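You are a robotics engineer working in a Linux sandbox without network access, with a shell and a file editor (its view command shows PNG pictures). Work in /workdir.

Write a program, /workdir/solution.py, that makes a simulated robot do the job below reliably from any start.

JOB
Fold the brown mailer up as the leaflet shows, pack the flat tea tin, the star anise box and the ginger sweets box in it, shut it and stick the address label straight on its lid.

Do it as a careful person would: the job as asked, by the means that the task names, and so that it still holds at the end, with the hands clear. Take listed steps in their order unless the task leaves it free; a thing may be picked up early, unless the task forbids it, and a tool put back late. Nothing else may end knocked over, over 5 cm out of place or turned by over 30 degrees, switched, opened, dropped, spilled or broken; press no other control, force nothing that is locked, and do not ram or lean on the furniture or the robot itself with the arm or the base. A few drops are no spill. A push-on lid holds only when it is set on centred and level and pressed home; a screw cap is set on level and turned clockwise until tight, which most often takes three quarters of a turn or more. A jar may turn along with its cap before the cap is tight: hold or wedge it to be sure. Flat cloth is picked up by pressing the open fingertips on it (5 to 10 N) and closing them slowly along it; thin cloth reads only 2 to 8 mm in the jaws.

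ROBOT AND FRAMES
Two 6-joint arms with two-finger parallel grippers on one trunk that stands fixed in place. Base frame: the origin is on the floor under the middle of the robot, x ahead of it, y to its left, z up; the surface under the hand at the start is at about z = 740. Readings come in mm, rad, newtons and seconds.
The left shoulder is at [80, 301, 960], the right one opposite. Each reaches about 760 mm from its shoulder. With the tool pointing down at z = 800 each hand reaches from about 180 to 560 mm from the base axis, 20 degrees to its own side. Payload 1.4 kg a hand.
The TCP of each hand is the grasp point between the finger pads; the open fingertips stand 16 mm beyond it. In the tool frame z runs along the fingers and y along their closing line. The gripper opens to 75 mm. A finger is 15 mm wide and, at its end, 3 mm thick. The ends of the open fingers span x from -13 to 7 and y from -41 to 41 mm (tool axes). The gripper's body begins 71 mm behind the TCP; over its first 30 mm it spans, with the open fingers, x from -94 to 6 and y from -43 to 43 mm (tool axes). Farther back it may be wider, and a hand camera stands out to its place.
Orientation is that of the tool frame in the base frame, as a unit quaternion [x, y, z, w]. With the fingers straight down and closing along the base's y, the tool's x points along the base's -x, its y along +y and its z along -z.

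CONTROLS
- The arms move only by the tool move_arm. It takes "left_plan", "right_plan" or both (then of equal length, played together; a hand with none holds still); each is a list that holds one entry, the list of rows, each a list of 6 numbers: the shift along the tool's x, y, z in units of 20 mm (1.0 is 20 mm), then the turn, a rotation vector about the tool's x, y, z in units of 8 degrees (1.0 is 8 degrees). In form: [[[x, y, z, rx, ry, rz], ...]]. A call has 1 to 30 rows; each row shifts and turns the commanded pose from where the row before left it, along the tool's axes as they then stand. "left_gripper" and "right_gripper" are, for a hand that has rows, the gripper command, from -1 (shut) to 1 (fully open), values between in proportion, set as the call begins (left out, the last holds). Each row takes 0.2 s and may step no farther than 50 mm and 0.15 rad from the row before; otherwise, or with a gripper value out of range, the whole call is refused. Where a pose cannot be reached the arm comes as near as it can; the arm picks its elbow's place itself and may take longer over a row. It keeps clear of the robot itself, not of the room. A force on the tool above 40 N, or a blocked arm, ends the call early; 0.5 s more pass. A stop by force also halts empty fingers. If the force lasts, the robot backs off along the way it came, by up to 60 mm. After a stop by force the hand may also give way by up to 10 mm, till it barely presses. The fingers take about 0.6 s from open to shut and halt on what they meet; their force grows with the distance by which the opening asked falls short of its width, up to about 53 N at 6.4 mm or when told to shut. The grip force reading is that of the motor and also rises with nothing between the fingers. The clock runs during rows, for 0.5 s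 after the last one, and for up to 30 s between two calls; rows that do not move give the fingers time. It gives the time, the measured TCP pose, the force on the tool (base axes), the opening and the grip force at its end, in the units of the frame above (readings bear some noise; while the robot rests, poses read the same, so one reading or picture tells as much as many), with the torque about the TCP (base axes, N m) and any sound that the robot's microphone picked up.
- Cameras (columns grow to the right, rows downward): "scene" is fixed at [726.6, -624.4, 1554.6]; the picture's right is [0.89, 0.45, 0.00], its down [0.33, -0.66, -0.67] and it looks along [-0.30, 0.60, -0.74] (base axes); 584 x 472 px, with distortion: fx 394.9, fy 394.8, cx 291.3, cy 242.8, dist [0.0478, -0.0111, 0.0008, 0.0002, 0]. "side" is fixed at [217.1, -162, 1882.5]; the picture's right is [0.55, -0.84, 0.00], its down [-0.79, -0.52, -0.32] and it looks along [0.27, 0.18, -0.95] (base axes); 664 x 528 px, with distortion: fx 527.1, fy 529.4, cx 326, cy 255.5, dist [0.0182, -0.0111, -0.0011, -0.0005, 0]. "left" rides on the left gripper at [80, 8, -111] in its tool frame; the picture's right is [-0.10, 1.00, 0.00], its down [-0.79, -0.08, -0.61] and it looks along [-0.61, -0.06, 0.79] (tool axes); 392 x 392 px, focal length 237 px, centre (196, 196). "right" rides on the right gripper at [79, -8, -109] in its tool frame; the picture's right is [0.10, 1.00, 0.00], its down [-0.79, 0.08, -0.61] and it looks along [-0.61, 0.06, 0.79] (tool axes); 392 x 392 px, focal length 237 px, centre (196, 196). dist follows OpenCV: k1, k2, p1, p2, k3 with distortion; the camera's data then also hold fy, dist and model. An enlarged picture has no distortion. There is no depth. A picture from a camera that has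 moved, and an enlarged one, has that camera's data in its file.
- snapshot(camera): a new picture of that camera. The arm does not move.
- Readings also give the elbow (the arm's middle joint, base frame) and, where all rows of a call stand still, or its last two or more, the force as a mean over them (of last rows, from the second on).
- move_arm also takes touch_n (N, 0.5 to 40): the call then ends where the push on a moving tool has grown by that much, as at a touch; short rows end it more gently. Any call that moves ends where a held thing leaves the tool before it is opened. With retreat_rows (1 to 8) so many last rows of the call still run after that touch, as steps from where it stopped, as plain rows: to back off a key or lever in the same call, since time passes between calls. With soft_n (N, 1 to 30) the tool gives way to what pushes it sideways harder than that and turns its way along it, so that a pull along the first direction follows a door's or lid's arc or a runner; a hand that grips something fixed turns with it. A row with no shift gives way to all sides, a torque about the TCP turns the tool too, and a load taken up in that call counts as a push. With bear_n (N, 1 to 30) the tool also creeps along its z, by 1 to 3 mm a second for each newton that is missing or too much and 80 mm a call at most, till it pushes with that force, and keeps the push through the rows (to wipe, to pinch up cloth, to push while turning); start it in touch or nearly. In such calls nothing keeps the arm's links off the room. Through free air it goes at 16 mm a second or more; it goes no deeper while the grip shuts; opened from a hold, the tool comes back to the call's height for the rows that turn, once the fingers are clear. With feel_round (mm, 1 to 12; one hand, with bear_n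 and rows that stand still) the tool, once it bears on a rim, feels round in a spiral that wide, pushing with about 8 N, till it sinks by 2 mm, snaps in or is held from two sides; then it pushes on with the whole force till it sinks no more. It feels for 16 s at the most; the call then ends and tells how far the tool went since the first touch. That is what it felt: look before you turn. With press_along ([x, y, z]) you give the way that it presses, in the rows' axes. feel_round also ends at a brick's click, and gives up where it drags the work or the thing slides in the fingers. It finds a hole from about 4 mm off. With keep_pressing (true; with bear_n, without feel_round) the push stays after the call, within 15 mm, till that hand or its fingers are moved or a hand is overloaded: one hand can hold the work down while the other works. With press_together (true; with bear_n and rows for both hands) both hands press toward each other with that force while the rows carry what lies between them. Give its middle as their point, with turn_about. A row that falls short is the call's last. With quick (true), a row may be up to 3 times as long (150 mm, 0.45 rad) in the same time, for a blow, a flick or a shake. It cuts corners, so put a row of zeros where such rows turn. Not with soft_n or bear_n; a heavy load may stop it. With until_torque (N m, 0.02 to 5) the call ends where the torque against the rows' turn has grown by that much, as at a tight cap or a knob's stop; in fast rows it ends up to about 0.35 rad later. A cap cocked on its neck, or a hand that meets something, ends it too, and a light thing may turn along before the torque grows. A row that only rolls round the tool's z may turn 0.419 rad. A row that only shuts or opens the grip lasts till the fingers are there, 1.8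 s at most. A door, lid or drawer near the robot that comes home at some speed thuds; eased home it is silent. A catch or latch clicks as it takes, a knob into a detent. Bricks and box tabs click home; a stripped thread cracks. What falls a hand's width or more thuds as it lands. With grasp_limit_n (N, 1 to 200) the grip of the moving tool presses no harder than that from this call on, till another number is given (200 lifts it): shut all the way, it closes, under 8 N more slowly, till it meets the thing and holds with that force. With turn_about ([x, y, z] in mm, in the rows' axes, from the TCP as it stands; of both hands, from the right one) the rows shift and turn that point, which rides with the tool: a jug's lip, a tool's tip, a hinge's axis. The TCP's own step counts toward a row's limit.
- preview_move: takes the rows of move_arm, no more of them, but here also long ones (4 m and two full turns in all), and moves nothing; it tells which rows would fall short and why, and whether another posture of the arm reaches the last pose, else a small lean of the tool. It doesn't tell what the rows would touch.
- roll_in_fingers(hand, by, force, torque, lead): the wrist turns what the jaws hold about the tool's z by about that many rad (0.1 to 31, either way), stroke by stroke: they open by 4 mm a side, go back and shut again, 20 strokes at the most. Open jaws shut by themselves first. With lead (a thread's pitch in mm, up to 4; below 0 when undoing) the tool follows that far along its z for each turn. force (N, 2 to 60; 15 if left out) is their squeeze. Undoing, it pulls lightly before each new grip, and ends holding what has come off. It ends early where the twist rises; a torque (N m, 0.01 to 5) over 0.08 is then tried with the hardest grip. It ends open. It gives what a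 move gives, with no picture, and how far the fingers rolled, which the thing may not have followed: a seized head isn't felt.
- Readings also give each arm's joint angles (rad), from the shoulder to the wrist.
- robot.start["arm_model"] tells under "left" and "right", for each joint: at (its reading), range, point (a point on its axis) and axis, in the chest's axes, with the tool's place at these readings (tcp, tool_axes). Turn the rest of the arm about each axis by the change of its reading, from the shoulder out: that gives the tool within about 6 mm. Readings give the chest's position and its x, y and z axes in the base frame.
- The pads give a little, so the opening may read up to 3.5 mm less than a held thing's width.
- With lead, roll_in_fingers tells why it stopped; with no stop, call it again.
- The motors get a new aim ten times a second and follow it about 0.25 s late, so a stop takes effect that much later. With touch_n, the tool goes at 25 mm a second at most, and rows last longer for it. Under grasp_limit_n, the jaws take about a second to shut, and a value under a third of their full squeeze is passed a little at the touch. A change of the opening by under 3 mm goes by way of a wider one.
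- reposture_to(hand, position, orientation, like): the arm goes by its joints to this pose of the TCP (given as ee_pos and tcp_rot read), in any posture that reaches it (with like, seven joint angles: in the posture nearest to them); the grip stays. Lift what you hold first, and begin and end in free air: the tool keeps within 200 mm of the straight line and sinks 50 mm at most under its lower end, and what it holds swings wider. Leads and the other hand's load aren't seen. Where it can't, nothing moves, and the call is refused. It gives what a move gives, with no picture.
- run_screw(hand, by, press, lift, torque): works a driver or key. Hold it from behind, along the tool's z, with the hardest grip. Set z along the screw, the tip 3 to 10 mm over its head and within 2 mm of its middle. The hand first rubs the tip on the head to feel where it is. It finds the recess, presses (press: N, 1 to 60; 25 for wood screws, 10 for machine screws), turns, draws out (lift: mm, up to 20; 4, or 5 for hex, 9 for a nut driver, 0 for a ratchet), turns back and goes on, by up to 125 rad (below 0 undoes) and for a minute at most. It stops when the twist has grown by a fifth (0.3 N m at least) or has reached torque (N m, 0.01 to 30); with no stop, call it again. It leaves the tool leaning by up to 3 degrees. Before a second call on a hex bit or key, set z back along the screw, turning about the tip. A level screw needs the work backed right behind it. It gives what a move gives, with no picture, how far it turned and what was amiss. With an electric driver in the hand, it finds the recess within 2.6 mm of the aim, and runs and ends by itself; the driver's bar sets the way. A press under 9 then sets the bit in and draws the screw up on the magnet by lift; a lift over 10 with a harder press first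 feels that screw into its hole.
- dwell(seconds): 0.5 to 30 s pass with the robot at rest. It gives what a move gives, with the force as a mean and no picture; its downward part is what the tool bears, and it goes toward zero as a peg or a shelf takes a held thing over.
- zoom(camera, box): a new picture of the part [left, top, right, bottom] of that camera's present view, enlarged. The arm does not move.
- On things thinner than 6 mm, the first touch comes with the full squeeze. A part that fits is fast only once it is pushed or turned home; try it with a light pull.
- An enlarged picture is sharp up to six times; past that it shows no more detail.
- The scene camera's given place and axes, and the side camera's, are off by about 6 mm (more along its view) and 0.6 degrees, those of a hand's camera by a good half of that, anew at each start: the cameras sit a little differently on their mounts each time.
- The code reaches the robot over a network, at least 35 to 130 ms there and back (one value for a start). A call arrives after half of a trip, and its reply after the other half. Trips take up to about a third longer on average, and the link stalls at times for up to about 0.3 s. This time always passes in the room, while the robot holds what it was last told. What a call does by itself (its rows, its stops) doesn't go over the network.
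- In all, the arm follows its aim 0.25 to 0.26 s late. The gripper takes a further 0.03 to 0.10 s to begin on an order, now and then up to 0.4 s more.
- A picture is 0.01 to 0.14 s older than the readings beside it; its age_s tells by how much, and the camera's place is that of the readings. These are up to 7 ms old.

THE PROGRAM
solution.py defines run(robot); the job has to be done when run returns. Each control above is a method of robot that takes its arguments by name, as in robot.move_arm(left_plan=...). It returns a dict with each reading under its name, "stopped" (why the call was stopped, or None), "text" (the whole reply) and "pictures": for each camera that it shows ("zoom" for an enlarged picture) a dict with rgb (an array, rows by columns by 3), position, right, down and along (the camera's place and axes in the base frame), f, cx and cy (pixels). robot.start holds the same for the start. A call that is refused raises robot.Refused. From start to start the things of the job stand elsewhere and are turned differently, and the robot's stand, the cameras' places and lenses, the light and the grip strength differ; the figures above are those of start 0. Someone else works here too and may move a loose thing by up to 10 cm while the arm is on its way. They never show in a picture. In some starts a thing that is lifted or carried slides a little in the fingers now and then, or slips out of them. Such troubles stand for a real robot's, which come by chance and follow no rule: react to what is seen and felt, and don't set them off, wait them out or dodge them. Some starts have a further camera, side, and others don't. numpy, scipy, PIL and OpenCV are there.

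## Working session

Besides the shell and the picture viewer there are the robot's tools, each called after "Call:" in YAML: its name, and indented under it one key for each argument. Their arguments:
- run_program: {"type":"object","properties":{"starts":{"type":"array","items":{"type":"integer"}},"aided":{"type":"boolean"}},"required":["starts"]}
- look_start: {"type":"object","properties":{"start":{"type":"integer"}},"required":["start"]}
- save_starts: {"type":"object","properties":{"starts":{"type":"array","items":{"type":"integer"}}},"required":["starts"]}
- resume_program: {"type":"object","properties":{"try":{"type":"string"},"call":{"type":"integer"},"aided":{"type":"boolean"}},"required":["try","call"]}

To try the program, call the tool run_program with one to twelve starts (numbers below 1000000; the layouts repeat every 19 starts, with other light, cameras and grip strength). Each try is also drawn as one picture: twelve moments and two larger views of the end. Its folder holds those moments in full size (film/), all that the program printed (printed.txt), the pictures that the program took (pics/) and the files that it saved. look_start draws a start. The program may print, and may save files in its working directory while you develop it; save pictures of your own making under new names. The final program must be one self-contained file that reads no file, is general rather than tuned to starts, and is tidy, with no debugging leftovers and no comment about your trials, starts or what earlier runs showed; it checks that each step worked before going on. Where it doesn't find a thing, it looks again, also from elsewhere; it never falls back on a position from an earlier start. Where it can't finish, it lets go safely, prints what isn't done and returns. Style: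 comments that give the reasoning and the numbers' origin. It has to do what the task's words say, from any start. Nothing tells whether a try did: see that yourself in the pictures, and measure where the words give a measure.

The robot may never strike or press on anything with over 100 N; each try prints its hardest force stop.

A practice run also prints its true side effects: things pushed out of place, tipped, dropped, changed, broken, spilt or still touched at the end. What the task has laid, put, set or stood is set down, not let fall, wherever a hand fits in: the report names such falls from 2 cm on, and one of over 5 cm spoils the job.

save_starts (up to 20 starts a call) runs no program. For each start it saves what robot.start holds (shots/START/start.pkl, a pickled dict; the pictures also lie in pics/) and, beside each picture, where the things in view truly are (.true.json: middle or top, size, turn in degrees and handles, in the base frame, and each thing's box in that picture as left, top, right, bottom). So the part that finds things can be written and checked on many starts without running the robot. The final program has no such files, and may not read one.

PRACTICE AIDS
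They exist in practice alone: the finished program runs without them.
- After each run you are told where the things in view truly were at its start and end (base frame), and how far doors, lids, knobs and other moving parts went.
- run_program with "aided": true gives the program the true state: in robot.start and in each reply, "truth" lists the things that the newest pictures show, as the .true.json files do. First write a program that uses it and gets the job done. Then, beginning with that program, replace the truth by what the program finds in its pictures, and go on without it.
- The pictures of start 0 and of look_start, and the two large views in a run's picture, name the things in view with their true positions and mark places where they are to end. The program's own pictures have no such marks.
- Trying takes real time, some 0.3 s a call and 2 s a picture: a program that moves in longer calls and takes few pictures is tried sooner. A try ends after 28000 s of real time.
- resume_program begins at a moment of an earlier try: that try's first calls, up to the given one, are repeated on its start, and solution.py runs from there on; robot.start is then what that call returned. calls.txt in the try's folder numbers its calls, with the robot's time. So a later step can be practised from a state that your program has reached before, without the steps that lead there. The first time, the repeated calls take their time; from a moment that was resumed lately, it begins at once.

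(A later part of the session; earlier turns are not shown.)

Call:
resume_program:
  try: "runs/033_start5"
  call: 257
  aided: true

```text
start 5: the program crashed; ended at 706 s after 8 calls; force stops 0; side effects: parcel left side is still touched; parcel left inner is still touched; picture: runs/034_start5/film.png
truly, at the start (base frame, mm): brown mailer middle [351.0, 77.0, 741.0], turned -101.0 degrees; flat tea tin middle [357.0, 367.0, 748.0], turned 117.0 degrees; brown mailer inside top [355.0, 76.0, 743.0], turned -101.0 degrees; star anise box middle [500.0, 462.0, 748.0], turned 99.0 degrees; ginger sweets box middle [573.0, 297.0, 748.0], turned -51.0 degrees; address label middle [387.0, -320.0, 815.0], turned -79.0 degrees; brown mailer right front ear middle [238.0, -20.0, 741.0], turned to -0.0 degrees (shut 90.0, open 0.0); brown mailer left inner wall middle [390.0, 276.0, 741.0], turned to 0.0 degrees (shut 90.0, open 0.0); brown mailer right outer wall middle [327.0, -49.0, 741.0], turned to -0.0 degrees (shut 90.0, open 0.0); brown mailer right wall top middle [319.0, -86.0, 741.0], turned to 0.0 degrees (shut 90.0, open 0.0); brown mailer left wall top middle [383.0, 239.0, 741.0], turned to 0.0 degrees (shut 90.0, open 0.0); brown mailer front wall middle [259.0, 94.0, 741.0], turned to 0.0 degrees (shut 90.0, open 0.0); brown mailer right inner wall middle [312.0, -123.0, 741.0], turned to 0.0 degrees (shut 90.0, open 0.0); brown mailer left outer wall middle [375.0, 202.0, 741.0], turned to -0.0 degrees (shut 90.0, open 0.0); brown mailer left front ear middle [283.0, 208.0, 741.0], turned to -0.0 degrees (shut 90.0, open 0.0); brown mailer right back ear middle [419.0, -55.0, 741.0], turned to 0.0 degrees (shut 90.0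, open 0.0)
truly, at the end (base frame, mm): brown mailer middle [423.0, 33.0, 742.0], turned -93.0 degrees; flat tea tin middle [357.0, 367.0, 748.0], turned 117.0 degrees; brown mailer inside top [427.0, 32.0, 744.0], turned -93.0 degrees; star anise box middle [577.0, 493.0, 748.0], turned 95.0 degrees; ginger sweets box middle [418.0, 561.0, 748.0], turned -54.0 degrees; address label middle [387.0, -320.0, 815.0], turned -79.0 degrees; brown mailer left front ear middle [393.0, 125.0, 777.0], turned to 89.5 degrees (shut 90.0, open 0.0); brown mailer left inner wall middle [428.0, 119.0, 779.0], turned to 99.7 degrees (shut 90.0, open 0.0); brown mailer left outer wall middle [429.0, 126.0, 777.0], turned to 89.7 degrees (shut 90.0, open 0.0); brown mailer left wall top middle [428.0, 122.0, 812.0], turned to 80.6 degrees (shut 90.0, open 0.0); brown mailer left back ear middle [465.0, 120.0, 778.0], turned to 89.5 degrees (shut 90.0, open 0.0); brown mailer right lid wing middle [486.0, -79.0, 868.0], turned to -1.4 degrees (shut 90.0, open 0.0); brown mailer front wall middle [362.0, 36.0, 776.0], turned to 85.8 degrees (shut 90.0, open 0.0); brown mailer back wall middle [486.0, 29.0, 777.0], turned to 83.9 degrees (shut 90.0, open 0.0); brown mailer left lid wing middle [498.0, 136.0, 869.0], turned to -0.1 degrees (shut 90.0, open 0.0); brown mailer right back ear middle [454.0, -61.0, 778.0], turned to 87.0 degrees (shut 90.0, open 0.0)
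truly, parts that move: brown mailer right front ear turns from 90 (shut) to 0 (open) degrees: -0 at the start, -0 to 92.7 on the way, 88.7 at the end; brown mailer left inner wall turns from 90 (shut) to 0 (open) degrees: 0 at the start, 0 to 110.1 on the way, 99.7 at the end; brown mailer right outer wall turns from 90 (shut) to 0 (open) degrees: -0 at the start, -0 to 13.3 on the way, 13.1 at the end; brown mailer right wall top turns from 90 (shut) to 0 (open) degrees: 0 at the start, 0 to 1.1 on the way, 1.1 at the end; brown mailer left wall top turns from 90 (shut) to 0 (open) degrees: 0 at the start, 0 to 98.8 on the way, 80.6 at the end; brown mailer front wall turns from 90 (shut) to 0 (open) degrees: 0 at the start, 0 to 85.9 on the way, 85.8 at the end; brown mailer right inner wall turns from 90 (shut) to 0 (open) degrees: 0 at the start, 0 to 0 on the way, 0 at the end; brown mailer left outer wall turns from 90 (shut) to 0 (open) degrees: -0 at the start, -0 to 90.1 on the way, 89.7 at the end
#257 look: box 420,31,742 y-94
#260 look: RBear=87 RFear=89
#263 swept: box 426,32,744 y-92 tilt1 back=84 lid=-0 Rwing=-9 |r tip 124,89,148 err 1,3,15 F 3,-4,1
#264 look: box 423,33,742 y-93 Rwing=-1
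#265 == flared t=706:
    r fold the right liner cost max 14.8 at 0, mean 2.5
Traceback (most recent call last):
  File "solution.py", line 1256, in run
    rig.raise_side('right'); mark(rig,'raised')
    ~~~~~~~~~~~~~~^^^^^^^^^
  File "solution.py", line 1055, in raise_side
    self.crease(side, wall, [(s * 222, -10)], states, (1.5, 2.2))
    ~~~~~~~~~~~^^^^^^^^^^^^^^^^^^^^^^^^^^^^^^^^^^^^^^^^^^^^^^^^^^
  File "solution.py", line 995, in crease
    self.sweep(side, spots, states, push, back_to, wait=CREEP * (end > 120), start=start)
    ~~~~~~~~~~^^^^^^^^^^^^^^^^^^^^^^^^^^^^^^^^^^^^^^^^^^^^^^^^^^^^^^^^^^^^^^^^^^^^^^^^^^^
  File "solution.py", line 822, in sweep
    path = self.stroke(side, spots, states, face, start)
  File "solution.py", line 806, in stroke
    self.checked(side, [cost[i] for (_, cost), i in zip(stations, way)], f"fold the {panel}")
    ~~~~~~~~~~~~^^^^^^^^^^^^^^^^^^^^^^^^^^^^^^^^^^^^^^^^^^^^^^^^^^^^^^^^^^^^^^^^^^^^^^^^^^^^^
  File "solution.py", line 754, in checked
    raise Trouble(f"the {side} hand has no room to {what}")
<run_path>.Trouble: the right hand has no room to fold the right liner
```

```bash
cd /workdir && ls && wc -l src/*.py exp/dev.py && cat mk.sh && ls exp runs | tail -80
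```

```text
__pycache__
dry.py
ed.py
exp
lib.py
mk.sh
mont.py
old
pics
runs
shots
solution.py
src
start0
state
tr.py
v
zs.sh
    8 src/00_head.py
  118 src/10_geom.py
   74 src/20_mailer.py
   85 src/30_vision.py
  105 src/40_arm.py
  113 src/45_room.py
  199 src/50_rig.py
  181 src/60_hands.py
   43 src/65_goods.py
  195 src/70_fold.py
  128 exp/dev.py
 1249 total
#!/bin/sh
cd /workdir; cat src/[0-8]*.py exp/dev.py "$@" > solution.py && python3 -m py_compile solution.py
exp:
a.py
base0.py
dev.py
e1.py
e2.py
e3.py
e4.py
e5.py
t.py

runs:
002_start11
003_start14
004_start5
005_start1
005_start14
005_start5
006_start5
007_start5
008_start5
009_start5
010_start5
011_start5
012_start5
013_start5
014_start5
015_start5
016_start5
017_start5
018_start5
019_start5
020_start5
021_start5
022_start5
023_start5
024_start5
025_start5
026_start5
027_start5
028_start5
029_start5
030_start5
031_start5
032_start5
033_start5
034_start5
```

```bash
cd /workdir && cat src/10_geom.py src/20_mailer.py src/30_vision.py
```

```text
# ---------------------------------------------------------------- poses (4 x 4 matrices, mm and degrees)

def unit(v):
    v = np.asarray(v, float)
    return v / np.linalg.norm(v)


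def pose(position=(0, 0, 0), axes=np.eye(3)):
    T = np.zeros(np.broadcast_shapes(np.shape(position)[:-1], np.shape(axes)[:-2]) + (4, 4))
    T[..., :3, :3], T[..., :3, 3], T[..., 3, 3] = axes, position, 1
    return T


def spin(k, angles):
    """Rotations about the k-th axis by an array of angles (rad)."""
    R = np.zeros(np.shape(angles) + (3, 3))
    i, j = (k + 1) % 3, (k + 2) % 3
    R[..., k, k], R[..., i, i], R[..., j, i] = 1, np.cos(angles), np.sin(angles)
    R[..., j, j], R[..., i, j] = R[..., i, i], -R[..., j, i]
    return R


def turn(axis, degrees, about=(0, 0, 0)):
    R = cv2.Rodrigues(unit(axis) * np.radians(degrees))[0]
    return pose(np.asarray(about, float) - R @ about, R)


def twist(v):
    """The pose of a shift v[:3] (mm) and a rotation vector v[3:] (rad)."""
    return pose(v[:3], cv2.Rodrigues(np.array(v[3:6], float))[0])


def inverse(T):
    return pose(-T[:3, :3].T @ T[:3, 3], T[:3, :3].T)


def apply(T, points):
    return np.asarray(points, float) @ T[:3, :3].T + T[:3, 3]


def rotvec(R):
    return Rotation.from_matrix(R[:3, :3]).as_rotvec()


def heading(v):
    return np.degrees(np.arctan2(v[1], v[0]))


def toward(degrees, rise=0.0):
    """The unit vector with this heading that rises by so many degrees."""
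    a, e = np.radians([degrees, rise])
    return np.array([np.cos(a) * np.cos(e), np.sin(a) * np.cos(e), np.sin(e)])


def wrap(degrees, period=360):
    return (degrees + period / 2) % period - period / 2


def level_pose(x, y, z, yaw):
    return pose((x, y, z)) @ turn(Z, yaw)


def blend(A, B, t):
    D = inverse(A) @ B
    return A @ twist(t * np.r_[D[:3, 3], rotvec(D)])


def gap(A, B):
    """How far apart two poses are: mm, degrees."""
    D = inverse(A) @ B
    return np.linalg.norm(D[:3, 3]), np.degrees(np.linalg.norm(rotvec(D)))


# ---------------------------------------------------------------- the arm's linkage
# Lengths and ranges are those of robot.start["arm_model"]. The angles here are: swing about z, three
# pitches, the wrist's lean and its roll; the left and the right arm read them with mirrored signs.

UPPER_ARM, FOREARM, WRIST_LINK, ELBOW_CRANK = 264.0, 252.23, 74.0, 0.2402
WRIST_TO_TCP = np.array([44.0, 0.0, 166.3])
SHOULDER_OUT, SHOULDER_Z = 20.0, 960.0
ARM_BASE = {"left": np.array([60.0, 300.0, 0.0]), "right": np.array([60.0, -300.0, 0.0])}
JOINT_LOW = np.array([-2.58, -1.536, 0.035, -1.536, -1.536, -2.059])
JOINT_HIGH = np.array([2.58, 2.059, 3.054, 1.536, 1.536, 2.059])
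STRAIGHT_DOWN = np.diag([-1.0, 1.0, -1.0])


def linkage(side, q):
    """The tool's pose, and a point and the axis of each joint, for one set of joint angles or many."""
    swung = spin(2, q[..., 0])
    upper = swung @ spin(1, q[..., 1])
    fore = upper @ spin(1, q[..., 2] - ELBOW_CRANK)
    pitched = fore @ spin(1, q[..., 3] + ELBOW_CRANK - np.pi)
    R = pitched @ spin(0, q[..., 4]) @ spin(2, q[..., 5]) @ STRAIGHT_DOWN
    links = [SHOULDER_Z * swung[..., 2], SHOULDER_OUT * swung[..., 0], UPPER_ARM * upper[..., 2],
             FOREARM * fore[..., 2], -WRIST_LINK * pitched[..., 2], 0 * R[..., 2]]
    points = ARM_BASE[side] + np.cumsum(np.stack(links, -2), -2)
    axes = np.stack([swung[..., 2]] + 3 * [swung[..., 1]] + [pitched[..., 0], -R[..., 2]], -2)
    return pose(points[..., 5, :] + R @ WRIST_TO_TCP, R), points, axes


def joints_for(side, T):
    """The joint angles for tool poses, and the least room (degrees) that a joint has left; below 0 it is out of reach."""
    x, y, z = np.moveaxis(T[..., :3, 3] - T[..., :3, :3] @ WRIST_TO_TCP - ARM_BASE[side], -1, 0)
    swing = np.arctan2(y, x)
    M = spin(2, -swing) @ T[..., :3, :3] @ STRAIGHT_DOWN
    pitch, roll = np.arctan2(M[..., 0, 2], M[..., 2, 2]), np.arctan2(M[..., 1, 0], M[..., 1, 1])
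    lean = -np.arcsin(np.clip(M[..., 1, 2], -1, 1))
    r = np.hypot(x, y) - SHOULDER_OUT + WRIST_LINK * np.sin(pitch)
    h = z - SHOULDER_Z + WRIST_LINK * np.cos(pitch)
    cosine = (r * r + h * h - UPPER_ARM ** 2 - FOREARM ** 2) / (2 * UPPER_ARM * FOREARM)
    bend = np.arccos(np.clip(cosine, -1, 1))
    shoulder = np.pi / 2 - np.arctan2(h, r) - np.arctan2(FOREARM * np.sin(bend), UPPER_ARM + FOREARM * np.cos(bend))
    elbow = bend + ELBOW_CRANK
    q = np.stack([swing, shoulder, elbow, pitch + np.pi - shoulder - elbow, lean, roll], -1)
    stretch = bend - 0.15 - 3 * np.maximum(cosine - 1, 0)
    return q, np.degrees(np.minimum(np.minimum(q - JOINT_LOW, JOINT_HIGH - q).min(-1), stretch))


# ---------------------------------------------------------------- the mailer
# Its frame: the origin lies on the table under the middle of the floor panel, x runs to the right wall,
# y to the back wall. Outlines and creases are measured on an enlarged picture of the flat blank.

TABLE_Z = 740.0
CARD = 2.8


def both_halves(half):
    return half + [(-x, y) for x, y in half[::-1] if x]


def cut_blank():
    """Each panel by name: its parent, a point on its crease, the crease's axis and its outline."""
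    panels = {
        "floor": (None, None, None, both_halves([(93.3, -59.1), (93.3, 59.1)])),
        "front": ("floor", (0, -59.1), -X, both_halves(
            [(0, -117), (5.5, -118.5), (9.5, -122.5), (11, -127.9), (90.5, -127.9), (90.5, -59.1)])),
        "back": ("floor", (0, 59.1), X, both_halves([(90.5, 59.1), (90.5, 128.3)])),
        "lid": ("back", (0, 128.3), X, both_halves([(82.7, 128.3), (82.7, 242.8)])),
        "flap": ("lid", (0, 242.8), X, both_halves(
            [(77.3, 242.8), (77.3, 283.5), (75.6, 291.9), (70.9, 299.1), (63.7, 303.8), (55.3, 305.5)])),
    }
    ear = [(90.5, 62.3), (141, 62.3), (144.5, 65.7), (144.5, 110.2), (120, 123.9), (90.5, 126)]
    for s, side in ((1, "right"), (-1, "left")):
        for name, parent, crease, outline in (
                ("front ear", "front", 90.0, [(x, -y) for x, y in ear[::-1]]),
                ("back ear", "back", 90.0, ear),
                ("wall", "floor", 93.3, [(93.3, -60.5), (162.5, -60.5), (162.5, 60.5), (93.3, 60.5)]),
                ("rim", side + " wall", 162.5, [(162.5, -56.5), (169.1, -56.3), (169.1, 56.3), (162.5, 56.5)]),
                ("liner", side + " rim", 169.1, [(169.1, -56.3), (235.7, -53.7), (235.7, 53.7), (169.1, 56.3)]),
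                ("wing", "lid", 81.4, [(82.7, 130.6), (92, 132), (102, 136), (112, 142.5), (121.5, 151.5),
                                       (131, 163), (141.7, 179.5), (141.7, 215.3), (82.7, 236.3)])):
            panels[side + " " + name] = (parent, (s * crease, 0), -s * Y, [(s * x, y) for x, y in outline[::s]])
    return panels


PANELS = cut_blank()


def folded(angles):
    """For each panel the move from its place in the flat blank to its place at these crease angles."""
    moves = {"floor": np.eye(4)}
    for name, (parent, crease, axis, _) in PANELS.items():
        if parent:
            moves[name] = moves[parent] @ turn(axis, angles.get(name, 0.0), (*crease, CARD / 2))
    return moves


def panel_at(spot):
    return max(PANELS, key=lambda name: cv2.pointPolygonTest(np.array(PANELS[name][3], np.float32), np.array(spot, float), True))


def cut_edges(spacing=4.0):
    """Points along the flat blank's cut edge, on its upper face, and their outward normals."""
    outlines = [np.array(p[3], np.float32) for p in PANELS.values()]
    points, normals = [], []
    for outline in outlines:
        for a, b in zip(outline, np.roll(outline, -1, 0)):
            n = int(round(np.linalg.norm(b - a) / spacing))
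            outward = unit([b[1] - a[1], a[0] - b[0]])
            for t in (np.arange(n) + 0.5) / max(n, 1):
                p = a + t * (b - a)
                if all(cv2.pointPolygonTest(o, tuple(p + d * outward), False) < 0 for o in outlines for d in (1, 8)):
                    points.append((*p, CARD))
                    normals.append((*outward, 0))
    points, normals = np.array(points), np.array(normals)
    at_tab = (abs(points[:, 0]) > 235) & (abs(abs(points[:, 1]) - 31) < 14)
    return points[~at_tab], normals[~at_tab]


BLANK_EDGE = cut_edges()


# ---------------------------------------------------------------- pictures

class View:
    """A picture without lens distortion, and the pose of its camera (x right, y down, z ahead)."""

    def __init__(self, picture):
        self.K = np.array([[picture["f"], 0, picture["cx"] - 0.5],
                           [0, picture.get("fy", picture["f"]), picture["cy"] - 0.5], [0, 0, 1.0]])
        self.rgb = np.asarray(picture["rgb"], np.float32)
        if picture.get("dist") is not None:
            self.rgb = cv2.undistort(self.rgb, self.K, np.array(picture["dist"], float))
        axes = np.c_[picture["right"], picture["down"], picture["along"]]
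        self.given = pose(picture["position"], Rotation.from_matrix(axes).as_matrix())
        self.camera = self.given

    def project(self, points, camera=None):
        local = apply(inverse(self.camera if camera is None else camera), points)
        return (local / np.maximum(local[..., 2:], 1.0))[..., :2] * np.diag(self.K)[:2] + self.K[:2, 2]

    def rays(self, pixels):
        pixels = np.asarray(pixels, float)
        local = np.concatenate([(pixels - self.K[:2, 2]) / np.diag(self.K)[:2], np.ones_like(pixels[..., :1])], -1)
        return local @ self.camera[:3, :3].T

    def on_level(self, pixels, z):
        rays = self.rays(pixels)
        return self.camera[:3, 3] + rays * (z - self.camera[2, 3]) / rays[..., 2:]

    def sample(self, pixels):
        """The colours at a 2-D array of pixels; black outside the picture."""
        return cv2.remap(self.rgb, np.clip(pixels, -9, 9999).astype(np.float32), None, cv2.INTER_LINEAR)


def warmth(rgb):
    """Red over blue as a logarithm: about 0.55 on the card and -0.3 on the table, in light and in shadow."""
    return np.log((rgb[..., 0] + 4) / (rgb[..., 2] + 4))


def card_on_table(view, points, normals, camera, reach):
    """Seek the step from card to table across each model edge point, up to reach pixels off.

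    Returns the pixels found, the edges' normals in the picture and which of them are clear steps.
    """
    at = view.project(points, camera)
    along = view.project(points + np.cross(Z, normals), camera) - at
    across = np.c_[along[:, 1], -along[:, 0]] / (np.linalg.norm(along, axis=1, keepdims=True) + 1e-9)
    across *= np.sign(np.sum(across * (view.project(points + normals, camera) - at), 1, keepdims=True))
    pad = 10
    offsets = np.arange(-2 * reach - pad, 2 * reach + pad + 1) * 0.5
    rgb = view.sample(at[:, None] + across[:, None] * offsets[:, None])
    warm = warmth(ndimage.uniform_filter1d(rgb, 3, axis=1))
    inner, outer = warm[:, :-2 * pad], warm[:, 2 * pad:]
    # Red less most of blue is near zero both on the table and on the card's dark cut face.
    brown = rgb[..., 0] - 0.8 * rgb[..., 2]
    fall = -ndimage.gaussian_filter1d(brown, 1.5, axis=1, order=1)
    score = np.where((inner > 0.22) & (outer < 0.05) & (inner - outer > 0.45), fall[:, pad:-pad], 0)
    best = pad + np.argmax(score * (1 - 0.3 * abs(offsets[pad:-pad]) / reach), 1)
    a, b, c = (fall[np.arange(len(at)), best + k] for k in (-1, 0, 1))
    found = (score.max(1) > 1) & (b >= a) & (b >= c)
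    shift = offsets[best] + 0.25 * (c - a) / np.maximum(2 * b - a - c, 1e-6)
    return at + across * np.where(found, shift, 0)[:, None], across, found


def camera_from_blank(view, camera, reaches):
    """Refine a camera's pose in the flat blank's frame. Returns it with its information matrix, or None."""
    points, normals = BLANK_EDGE
    for reach in reaches:
        pixels, across, found = card_on_table(view, points, normals, camera, reach)
        if found.sum() < 60:
            return None

        def misfit(v):
            off = np.sum((view.project(points[found], camera @ twist(v)) - pixels[found]) * across[found], 1)
            return np.r_[off, 0.02 * reach * v * [1, 1, 1, 100, 100, 100]]

        fit = least_squares(misfit, np.zeros(6), loss="cauchy", f_scale=reach / 5, x_scale=[1, 1, 1, .005, .005, .005])
        camera = camera @ twist(fit.x)
    close = abs(fit.fun[:-6]) < 0.3 * reaches[-1]
    if close.sum() < max(80, 0.8 * len(close)):
        return None
    # Neighbouring edge points err alike, so each counts as good to half a pixel only.
    jacobian = fit.jac[:-6][close] / 0.5
    return camera, jacobian.T @ jacobian
```

```bash
cd /workdir && cat src/40_arm.py src/45_room.py src/50_rig.py
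```

```text
# ---------------------------------------------------------------- where a hand truly is

TIP = np.array([2.0, 0.0, 16.0])
# N m per rad, from how far each joint trails its aim under a known force.
JOINT_STIFFNESS = np.array([300.0, 400.0, 250.0, 22.0, 18.0, 10.0])


def gravity_torques(T, points, axes):
    """The torque (N m) of the arm's own weight at each joint, from rough masses of its links."""
    masses = np.array([0.0, 1.5, 1.0, 0.5, 0.4, 0.55])[:, None]
    p = np.moveaxis(points, -2, 0)
    centres = np.stack([p[0], (p[1] + p[2]) / 2, (p[2] + p[3]) / 2, 0.3 * p[3] + 0.7 * p[4] + 50 * axes[..., 4, :],
                        p[4], T[..., :3, :] @ (-44, 0, -95, 1)], -2)
    beyond = np.triu(np.ones((6, 6)))
    levers = beyond @ (masses * centres) - (beyond @ masses) * points
    return 9.81e-3 * (levers[..., 0] * axes[..., 1] - levers[..., 1] * axes[..., 0])


def pressing(side, T, force):
    """The pose to aim at so that the soft joints leave the tool at T and its tip pushes with this force."""
    q = joints_for(side, T)[0]
    there, points, axes = linkage(side, q)
    torques = np.sum(axes * np.cross(apply(T, TIP) - points, force), 1) / 1000
    return linkage(side, q + torques / JOINT_STIFFNESS)[0] @ inverse(there) @ T


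class Arm:
    """One arm: the pose that it was last told, and a model of how its true pose differs from its readings."""

    # The model's terms with their usual size and spread: zero errors of the joints, their give per N m,
    # their play, shift and tilt of the arm's base, shift and turn of the camera on its mount.
    USUAL = np.r_[np.zeros(6), np.radians([0, .02, .02, .25, .25, 0, 0, 0, 0, .15, .08, 0]), np.zeros(11)]
    SPREAD = np.r_[np.radians([1.5, 1.2, 1.2, 2.5, 2.5, 2.5, 0, .05, .08, .25, .25, 0, 0, .03, .03, .15, .1, 0]),
                   10, 10, 6, np.radians([1.2, 1.5]), 3, 3, 4, np.radians([.4, .4, .4])]
    # What play is left over from one picture to the next, mostly at the two joints that gravity doesn't load.
    PLAY = np.radians([.07, .02, .02, .05, .08, .15])

    def __init__(self, side, reply):
        self.side = side
        self.terms = self.USUAL.copy()
        self.sightings = []
        self.take(reply)
        self.aim = self.read
        self.mount = None

    def take(self, reply):
        self.read = pose(reply[self.side + "_ee_pos"], Rotation.from_quat(reply[self.side + "_tcp_rot"]).as_matrix())
        self.opening = reply[self.side + "_opening"]
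        self.force = np.array(reply[self.side + "_force"])

    def base(self, terms):
        foot = ARM_BASE[self.side] + SHOULDER_Z * Z
        return pose(foot) @ twist(np.r_[terms[18:23], 0]) @ pose(-foot)

    def joint_errors(self, q, terms):
        load = gravity_torques(*linkage(self.side, q))
        return terms[:6] + terms[6:12] * load + terms[12:18] * np.tanh(load / 0.05)

    def true_of(self, read, terms=None):
        terms = self.terms if terms is None else terms
        q = joints_for(self.side, read)[0]
        # The last factor restores what the linkage can't, for a pose just out of its reach.
        return (self.base(terms) @ linkage(self.side, q + self.joint_errors(q + terms[:6], terms))[0]
                @ np.linalg.inv(linkage(self.side, q)[0]) @ read)

    def joints(self, T):
        """The joint readings that put the tool truly at T, and the least room (degrees) that they leave."""
        q, room = joints_for(self.side, inverse(self.base(self.terms)) @ T)
        q = q - self.joint_errors(q, self.terms)
        return q, np.minimum(room, np.degrees(np.minimum(q - JOINT_LOW, JOINT_HIGH - q).min(-1)))

    def read_of(self, T):
        return linkage(self.side, self.joints(T)[0])[0]

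    @property
    def pose(self):
        return self.true_of(self.read)

    @property
    def goal(self):
        return self.true_of(self.aim)

    def camera(self, read=None, terms=None):
        terms = self.terms if terms is None else terms
        return self.true_of(self.read if read is None else read, terms) @ self.mount @ twist(terms[23:])

    def learn(self, camera, information):
        """Refit the model, given one more true pose of the camera."""
        _, points, axes = linkage(self.side, joints_for(self.side, self.read)[0])
        play = np.c_[np.cross(axes, camera[:3, 3] - points) @ camera[:3, :3], axes @ camera[:3, :3]].T * self.PLAY
        noise = np.linalg.inv(information) + play @ play.T + np.diag([.1, .1, .1, 3e-4, 3e-4, 3e-4]) ** 2
        self.sightings.append((self.read, inverse(camera), np.linalg.inv(np.linalg.cholesky(noise))))
        reads, seen, weights = map(np.array, zip(*self.sightings))

        def misfit(x):
            D = seen @ self.camera(reads, self.USUAL + self.SPREAD * x)
            offs = np.c_[D[:, :3, 3], Rotation.from_matrix(D[:, :3, :3]).as_rotvec()]
            return np.r_[(weights @ offs[..., None]).ravel(), x]

        first = (self.terms - self.USUAL) / np.maximum(self.SPREAD, 1e-12)
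        fit = least_squares(misfit, first, loss="soft_l1", f_scale=2.5, max_nfev=12)
        self.terms = self.USUAL + self.SPREAD * fit.x
        return np.sqrt(np.mean(fit.fun[:-len(first)] ** 2))


# ---------------------------------------------------------------- keeping clear

def hand_balls():
    """The hand as balls (x, y, z, radius, share of the opening), from the figures given and pictures of it."""
    balls = []
    # A finger is a wedge of 15 degrees whose one edge runs straight while the other flares toward -x.
    for z, back in ((13.5, -3), (8, -8), (2, -13), (-6, -19), (-16, -27), (-28, -37), (-41, -52), (-54, -80)):
        r = max(2.5, 1.25 + 0.15 * (16 - z))
        for x in np.linspace(7 - r, back, int(np.ceil((7 - r - back) / (2.2 * r))) + 1):
            balls += [(x, s * (1.25 + 0.15 * (16 - z)), z, r, s / 2) for s in (1, -1)]
    balls += [(x, y, -80, 15, 0) for x in (-8, -32, -56, -80) for y in (-29, 0, 29)]
    balls += [(-44, 0, z, 32, 0) for z in (-112, -140, -166)] + [(-80, 0, -108, 18, 0)]
    balls += [(x, 0, -111, 12, 0) for x in (0, 20, 40, 60)] + [(80, 0, -111, 24, 0)]
    return np.array(balls)


HAND_BALLS = hand_balls()
# So many balls come first that make up the fingers' ends, which may touch the work.
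FINGER_ENDS = int((HAND_BALLS[:, 2] > -20).sum())
# The clearance that each ball would like: little at the fingertips, whose place is known best.
ELBOW_ROOM = np.r_[np.minimum(4 + 0.2 * (16 - HAND_BALLS[:, 2]), 20), [25] * 12]
# The skin of the shut fingers' ends.
FINGER_SKIN = np.array([(x, y, 16 - s) for s in np.arange(0, 40, 2.0) for x in np.linspace(-3 - 0.84 * s, 7, 3 + int(s / 10))
                        for y in (-2.6 - 0.27 * s, 2.6 + 0.27 * s)])


def arm_balls(side, T, opening):
    """Middles and radii of balls that cover the whole arm with its tool at T (one pose or many)."""
    _, p, axes = linkage(side, joints_for(side, T)[0])
    local = HAND_BALLS[:, :3] + np.outer(HAND_BALLS[:, 4] * opening, Y)
    hand = local @ np.swapaxes(T[..., :3, :3], -1, -2) + T[..., None, :3, 3]
    p, lean = np.moveaxis(p, -2, 0), axes[..., 4, :]
    wrist = [p[4] + 62 * lean, (p[3] + p[4]) / 2 + 40 * lean]
    links = [p[k] + t * (p[k + 1] - p[k]) for k in (1, 2) for t in (0.2, 0.4, 0.6, 0.8, 1.0)]
    return np.concatenate([hand, np.stack(wrist + links, -2)], -2), np.r_[HAND_BALLS[:, 3], [40] * 12]


class Prism:
    """An obstacle: a convex outline in the frame T, between two heights."""

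    def __init__(self, T, outline, low, high):
        self.frame, self.half = T @ pose((0, 0, (low + high) / 2)), (high - low) / 2
        self.outline = cv2.convexHull(np.array(outline, np.float32))[:, 0]
        edges = np.roll(self.outline, -1, 0) - self.outline
        self.normals = edges[:, ::-1] * (1, -1) / np.linalg.norm(edges, axis=1, keepdims=True)
        self.offsets = np.sum(self.normals * self.outline, 1)

    def distance(self, points):
        local = apply(inverse(self.frame), points.reshape(-1, 3)).T
        aside, above = (self.normals @ local[:2] - self.offsets[:, None]).max(0), abs(local[2]) - self.half
        outside = np.sqrt(np.maximum(aside, 0) ** 2 + np.maximum(above, 0) ** 2)
        return (outside + np.minimum(np.maximum(aside, above), 0)).reshape(points.shape[:-1])


class Balls:
    """An arm as an obstacle to the other one."""

    def __init__(self, middles, radii):
        self.groups = [(cKDTree(middles[radii == r]), r) for r in np.unique(radii[radii > 11.9])]
        self.groups += [(cKDTree(middles[(radii > low) & (radii <= high)]), high - 1) for low, high in ((0, 5), (5, 11.9))]
        self.all = cKDTree(middles)

    def distance(self, points):
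        distance = np.full(points.shape[:-1], 80.0)
        near = self.all.query(points, distance_upper_bound=120, eps=0.2)[0] < 120
        distance[near] = np.min([tree.query(points[near])[0] - r for tree, r in self.groups], 0)
        return distance


def block(T, low, high):
    return Prism(T, [(x, y) for x in (low[0], high[0]) for y in (low[1], high[1])], low[2], high[2])


def panel_prisms(place, angles):
    return {name: Prism(place @ move, PANELS[name][3], 0, CARD) for name, move in folded(angles).items()}


def clearance(side, T, opening, obstacles):
    middles, radii = arm_balls(side, T, opening)
    return np.min([(o.distance(middles) - radii).min(-1) for o in obstacles.values()], 0)


def strain(arm, poses, opening, obstacles, touching=()):
    """A cost for each pose: 0 with room all round, about 1 for each thing that it grazes, and far more for a clash."""
    room = arm.joints(poses)[1]
    cost = np.where(room < 0, 1e4, 1.5 * np.maximum(1 - room / 22, 0) ** 2 + np.maximum(8 - room, 0) ** 2)
    middles, radii = arm_balls(arm.side, poses[room >= 0], opening)
    for name, obstacle in obstacles.items():
        clear = obstacle.distance(middles) - radii
        clear[:, :FINGER_ENDS] += 99 * (name in touching)
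        near = np.clip(1 - clear / ELBOW_ROOM, 0, 1) ** 2
        cost[room >= 0] += 2 * near[:, FINGER_ENDS:].max(1) + near[:, :FINGER_ENDS].max(1) + np.maximum(-clear, 0).sum(1)
    return cost


def stances():
    """Orientations of a hand about 14 degrees apart that point level or down, and the neighbours of each."""
    axes = [spin(2, a) @ spin(1, np.radians(90 + dip)) @ spin(2, np.radians(np.arange(0, 360, 15)))
            for dip in (90, 78, 66, 54, 43, 32, 21, 10)
            for a in np.linspace(0, 2 * np.pi, int(26 * np.cos(np.radians(dip))) + 1, endpoint=False)]
    axes = np.concatenate(axes)
    apart, neighbours = cKDTree(axes.reshape(-1, 9)).query(axes.reshape(-1, 9), 24)
    return axes, neighbours, np.degrees(apart / np.sqrt(2))


STANCES, NEIGHBOURS, APART = stances()

# The table, the slab that carries the arms and the mast on it, with the room that the robot keeps round them.
FURNITURE = {"table": block(np.eye(4), (-500, -2000, 0), (2000, 2000, TABLE_Z)),
             "slab": block(np.eye(4), (-70, -430, 810), (182, 430, 870)),
             "mast": block(np.eye(4), (-100, -60, 0), (40, 60, 1700))}


# ---------------------------------------------------------------- moving

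class Trouble(Exception):
    """A step did not come off."""


SIDES = ("left", "right")
OTHER = {"left": "right", "right": "left"}


def hand(tip, pointing, edge, opening=0.0, finger=0):
    """The tool pose with the fingertips (or finger +1 or -1 alone) at tip, and the fingers' straight edge toward edge."""
    z = unit(pointing)
    x = unit(edge - z * np.dot(edge, z))
    axes = np.c_[x, np.cross(z, x), z]
    return pose(np.asarray(tip, float) - axes @ (TIP + finger * opening / 2 * Y), axes)


class Rig:
    """Both arms, moved in true poses."""

    def __init__(self, robot):
        self.robot = robot
        self.arms = {side: Arm(side, robot.start) for side in SIDES}
        self.random = np.random.default_rng(0)
        self.heard = ""
        self.holding, self.farthest = {}, {}
        # What is known of the room: the mailer's place and crease angles, and the other things as obstacles.
        self.place, self.angles, self.things, self.goods = None, {}, {}, {}

    def obstacles(self, side, place=None, angles=None):
        other = self.arms[OTHER[side]]
        found = {**FURNITURE, **self.things, "arm": Balls(*arm_balls(other.side, other.pose, other.opening))}
        if self.place is not None:
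            found.update(panel_prisms(self.place if place is None else place, angles or self.angles))
        return found

    def call(self, control, **arguments):
        reply = getattr(self.robot, control)(**arguments)
        for arm in self.arms.values():
            arm.take(reply)
        self.heard += reply["text"]
        return reply

    def move(self, paths, step=20.0, swing=7.0, openings=None, **options):
        """Take each hand in paths through its true poses, all in step. Tells whether they ran to the end."""
        paths = {side: [self.arms[side].goal] + list(path) for side, path in paths.items()}
        aims = {side: [] for side in paths}
        for k in range(1, max(map(len, paths.values()))):
            legs = {side: (path[min(k, len(path)) - 1], path[min(k, len(path) - 1)]) for side, path in paths.items()}
            n = int(np.ceil(max(max(np.divide(gap(*leg), (step, swing))) for leg in legs.values()) + 1e-6))
            for side, leg in legs.items():
                aims[side] += [self.arms[side].read_of(blend(*leg, (i + 1) / n)) for i in range(n)]
        for first in range(0, len(aims[side]), 30):
            arguments = dict(options)
            for side in paths:
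                poses = [self.arms[side].aim] + aims[side][first:first + 30]
                steps = [inverse(A) @ B for A, B in zip(poses, poses[1:])]
                arguments[side + "_plan"] = [[np.r_[D[:3, 3] / 20, np.degrees(rotvec(D)) / 8].tolist() for D in steps]]
                if side in (openings or {}):
                    arguments[side + "_gripper"] = float(np.clip(openings[side] / 37.5 - 1, -1, 1))
            reply = self.call("move_arm", **arguments)
            cut_short = bool(reply["stopped"]) or "out of reach" in reply["text"]
            for side in paths:
                self.arms[side].aim = self.arms[side].read if cut_short else aims[side][first:first + 30][-1]
            if cut_short:
                return False
        return True

    def go(self, side, *poses, opening=None, **options):
        return self.move({side: poses}, openings=None if opening is None else {side: opening}, **options)

    def set_opening(self, side, opening, **options):
        self.go(side, self.arms[side].goal, opening=opening, **options)

    def hand_view(self, side):
        arm = self.arms[side]
        view = View(self.robot.snapshot(camera=side)["pictures"][side])
        if arm.mount is None:
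            arm.mount = inverse(arm.read) @ view.given
        view.camera = arm.camera()
        return view

    def route(self, side, start, end, opening, margin=12.0):
        """Tool poses that lead from start to end clear of all obstacles; None if none is found.

        It tries the straight way in joint angles, then grows a tree from either end (RRT-connect).
        """
        arm, obstacles = self.arms[side], self.obstacles(side)
        base = arm.base(arm.terms)

        def tool(q):
            return base @ linkage(side, q)[0]

        ends = [joints_for(side, inverse(base) @ T)[0] for T in (start, end)]
        low = np.minimum.reduce([JOINT_LOW + 0.07 + [0, 0, 0.45, 0, 0, 0], *ends])
        high = np.maximum.reduce([JOINT_HIGH - 0.07, *ends])
        # About how far the hand goes for one rad of each joint.
        lever = np.array([400, 400, 350, 230, 170, 90])
        # An end may lie nearer to things than the margin; the way has to draw clear from there.
        at_ends = np.minimum(clearance(side, tool(np.array(ends)), opening, obstacles), margin) - 0.5

        def free(a, b):
            q = np.linspace(a, b, int(np.linalg.norm((b - a) * lever) / 8) + 2)
            needed = (at_ends + 0.12 * np.linalg.norm((q[:, None] - ends) * lever, axis=2)).min(1)
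            return (clearance(side, tool(q), opening, obstacles) >= np.minimum(needed, margin)).all()

        way = ends if free(*ends) else None
        trees = [([q], [None]) for q in ends]
        for k in range(2500):
            if way:
                break
            middle = ends[0] + self.random.uniform() * (ends[1] - ends[0])
            sample = np.clip(middle + self.random.normal(0, [.25, .3, .35, .45, .45, .5]) - [0, .2, 0, 0, 0, 0], low, high)
            nodes, parents = trees[k % 2]
            near = int(np.argmin(np.linalg.norm((np.array(nodes) - sample) * lever, axis=1)))
            stride = self.random.uniform(20, 140) / np.linalg.norm((sample - nodes[near]) * lever)
            q = nodes[near] + (sample - nodes[near]) * min(1.0, stride)
            if not free(nodes[near], q):
                continue
            nodes.append(q)
            parents.append(near)
            far = int(np.argmin(np.linalg.norm((np.array(trees[1 - k % 2][0]) - q) * lever, axis=1)))
            if free(q, trees[1 - k % 2][0][far]):
                halves = []
                for (nodes, parents), i in zip(trees, (far, -1) if k % 2 else (-1, far)):
                    halves.append([])
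                    while i is not None:
                        halves[-1].append(nodes[i])
                        i = parents[i]
                way = halves[0][::-1] + halves[1]
        if not way:
            return None

        def spaced(way):
            return [way[0]] + [q for a, b in zip(way, way[1:])
                               for q in np.linspace(a, b, int(np.linalg.norm((b - a) * lever) / 32) + 2)[1:]]

        for _ in range(2 * (len(way) > 2)):
            dense, way = spaced(way)[::-1], [way[-1]]
            while len(dense) > 1:
                reach = next((i for i in range(len(dense) - 1, 1, -1) if free(dense[0], dense[i])), 1)
                way.append(dense[reach])
                dense = dense[reach:]
        return [tool(q) for q in spaced(way)[1:]]

    def travel(self, side, end, opening=None):
        arm = self.arms[side]
        if arm.joints(end)[1] < 0:
            raise Trouble(f"the {side} hand can't reach {end[:3, 3].round()}")
        way = self.route(side, arm.goal, end, max(arm.opening, opening or 0))
        if way is None or not self.go(side, *way, opening=opening, step=42.0, swing=8.2):
            raise Trouble(f"the {side} hand found no way to {end[:3, 3].round()}")

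    def calibrate(self, side, count=12):
        """Learn the arm's errors from pictures of the flat blank, taken in postures that differ as much as may be."""
        arm, place = self.arms[side], self.place
        view = self.hand_view(side)
        edge = apply(place, BLANK_EDGE[0])
        steep = STANCES[STANCES[:, 2, 2] < -0.3]
        poses = pose(self.random.uniform((-220, -220, 45), (220, 220, 160), (20000, 3)) + place[:3, 3],
                     self.random.choice(steep, 20000))

        def shows_blank(T):
            # The lower half of the picture is filled by the gripper.
            pixels = view.project(edge, T @ arm.mount)
            pixels = pixels[(abs(pixels - (196, 105)) < (180, 92)).all(1)]
            return len(pixels) >= 130 and np.linalg.eigvalsh(np.cov(pixels.T))[0] >= 42 ** 2

        poses = np.array([T for T in poses[joints_for(side, poses)[1] > 8] if shows_blank(T)]).reshape(-1, 4, 4)
        stations = poses[clearance(side, poses, 75, self.obstacles(side)) > 28][:200]
        if len(stations) < count:
            raise Trouble(f"the {side} hand can't get a view of the blank")
        postures = joints_for(side, stations)[0] * [2.5, 1.5, 1, 1, 1.5, 1]
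        chosen = [int(np.argmax(stations[:, 2, 3]))]
        while len(chosen) < count + 6:
            chosen.append(int(np.argmax(np.linalg.norm(postures[:, None] - postures[chosen], axis=2).min(1))))
        order, rest = chosen[:1], chosen[1:count]
        while rest:
            order.append(min(rest, key=lambda i: abs(postures[i] - postures[order[-1]]).max()))
            rest.remove(order[-1])
        for i in order + chosen[count:]:
            if len(arm.sightings) >= count:
                break
            way = self.route(side, arm.goal, stations[i], 75, margin=25)
            if way is None or not self.go(side, *way, way[-1], opening=75, step=42.0, swing=8.2):
                continue
            view = self.hand_view(side)
            reaches = (30, 20, 10, 5, 3, 2) if len(arm.sightings) < 3 else (12, 6, 3, 2)
            fit = camera_from_blank(view, inverse(place) @ view.camera, reaches)
            if fit:
                arm.learn(place @ fit[0], fit[1])
        if len(arm.sightings) < count - 4:
            raise Trouble(f"the {side} hand's camera can't make out the blank")


PARKED = {side: hand((215, s * 440, 930), toward(s * 10, -75), -toward(s * 10)) for side, s in (("left", 1), ("right", -1))}
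```

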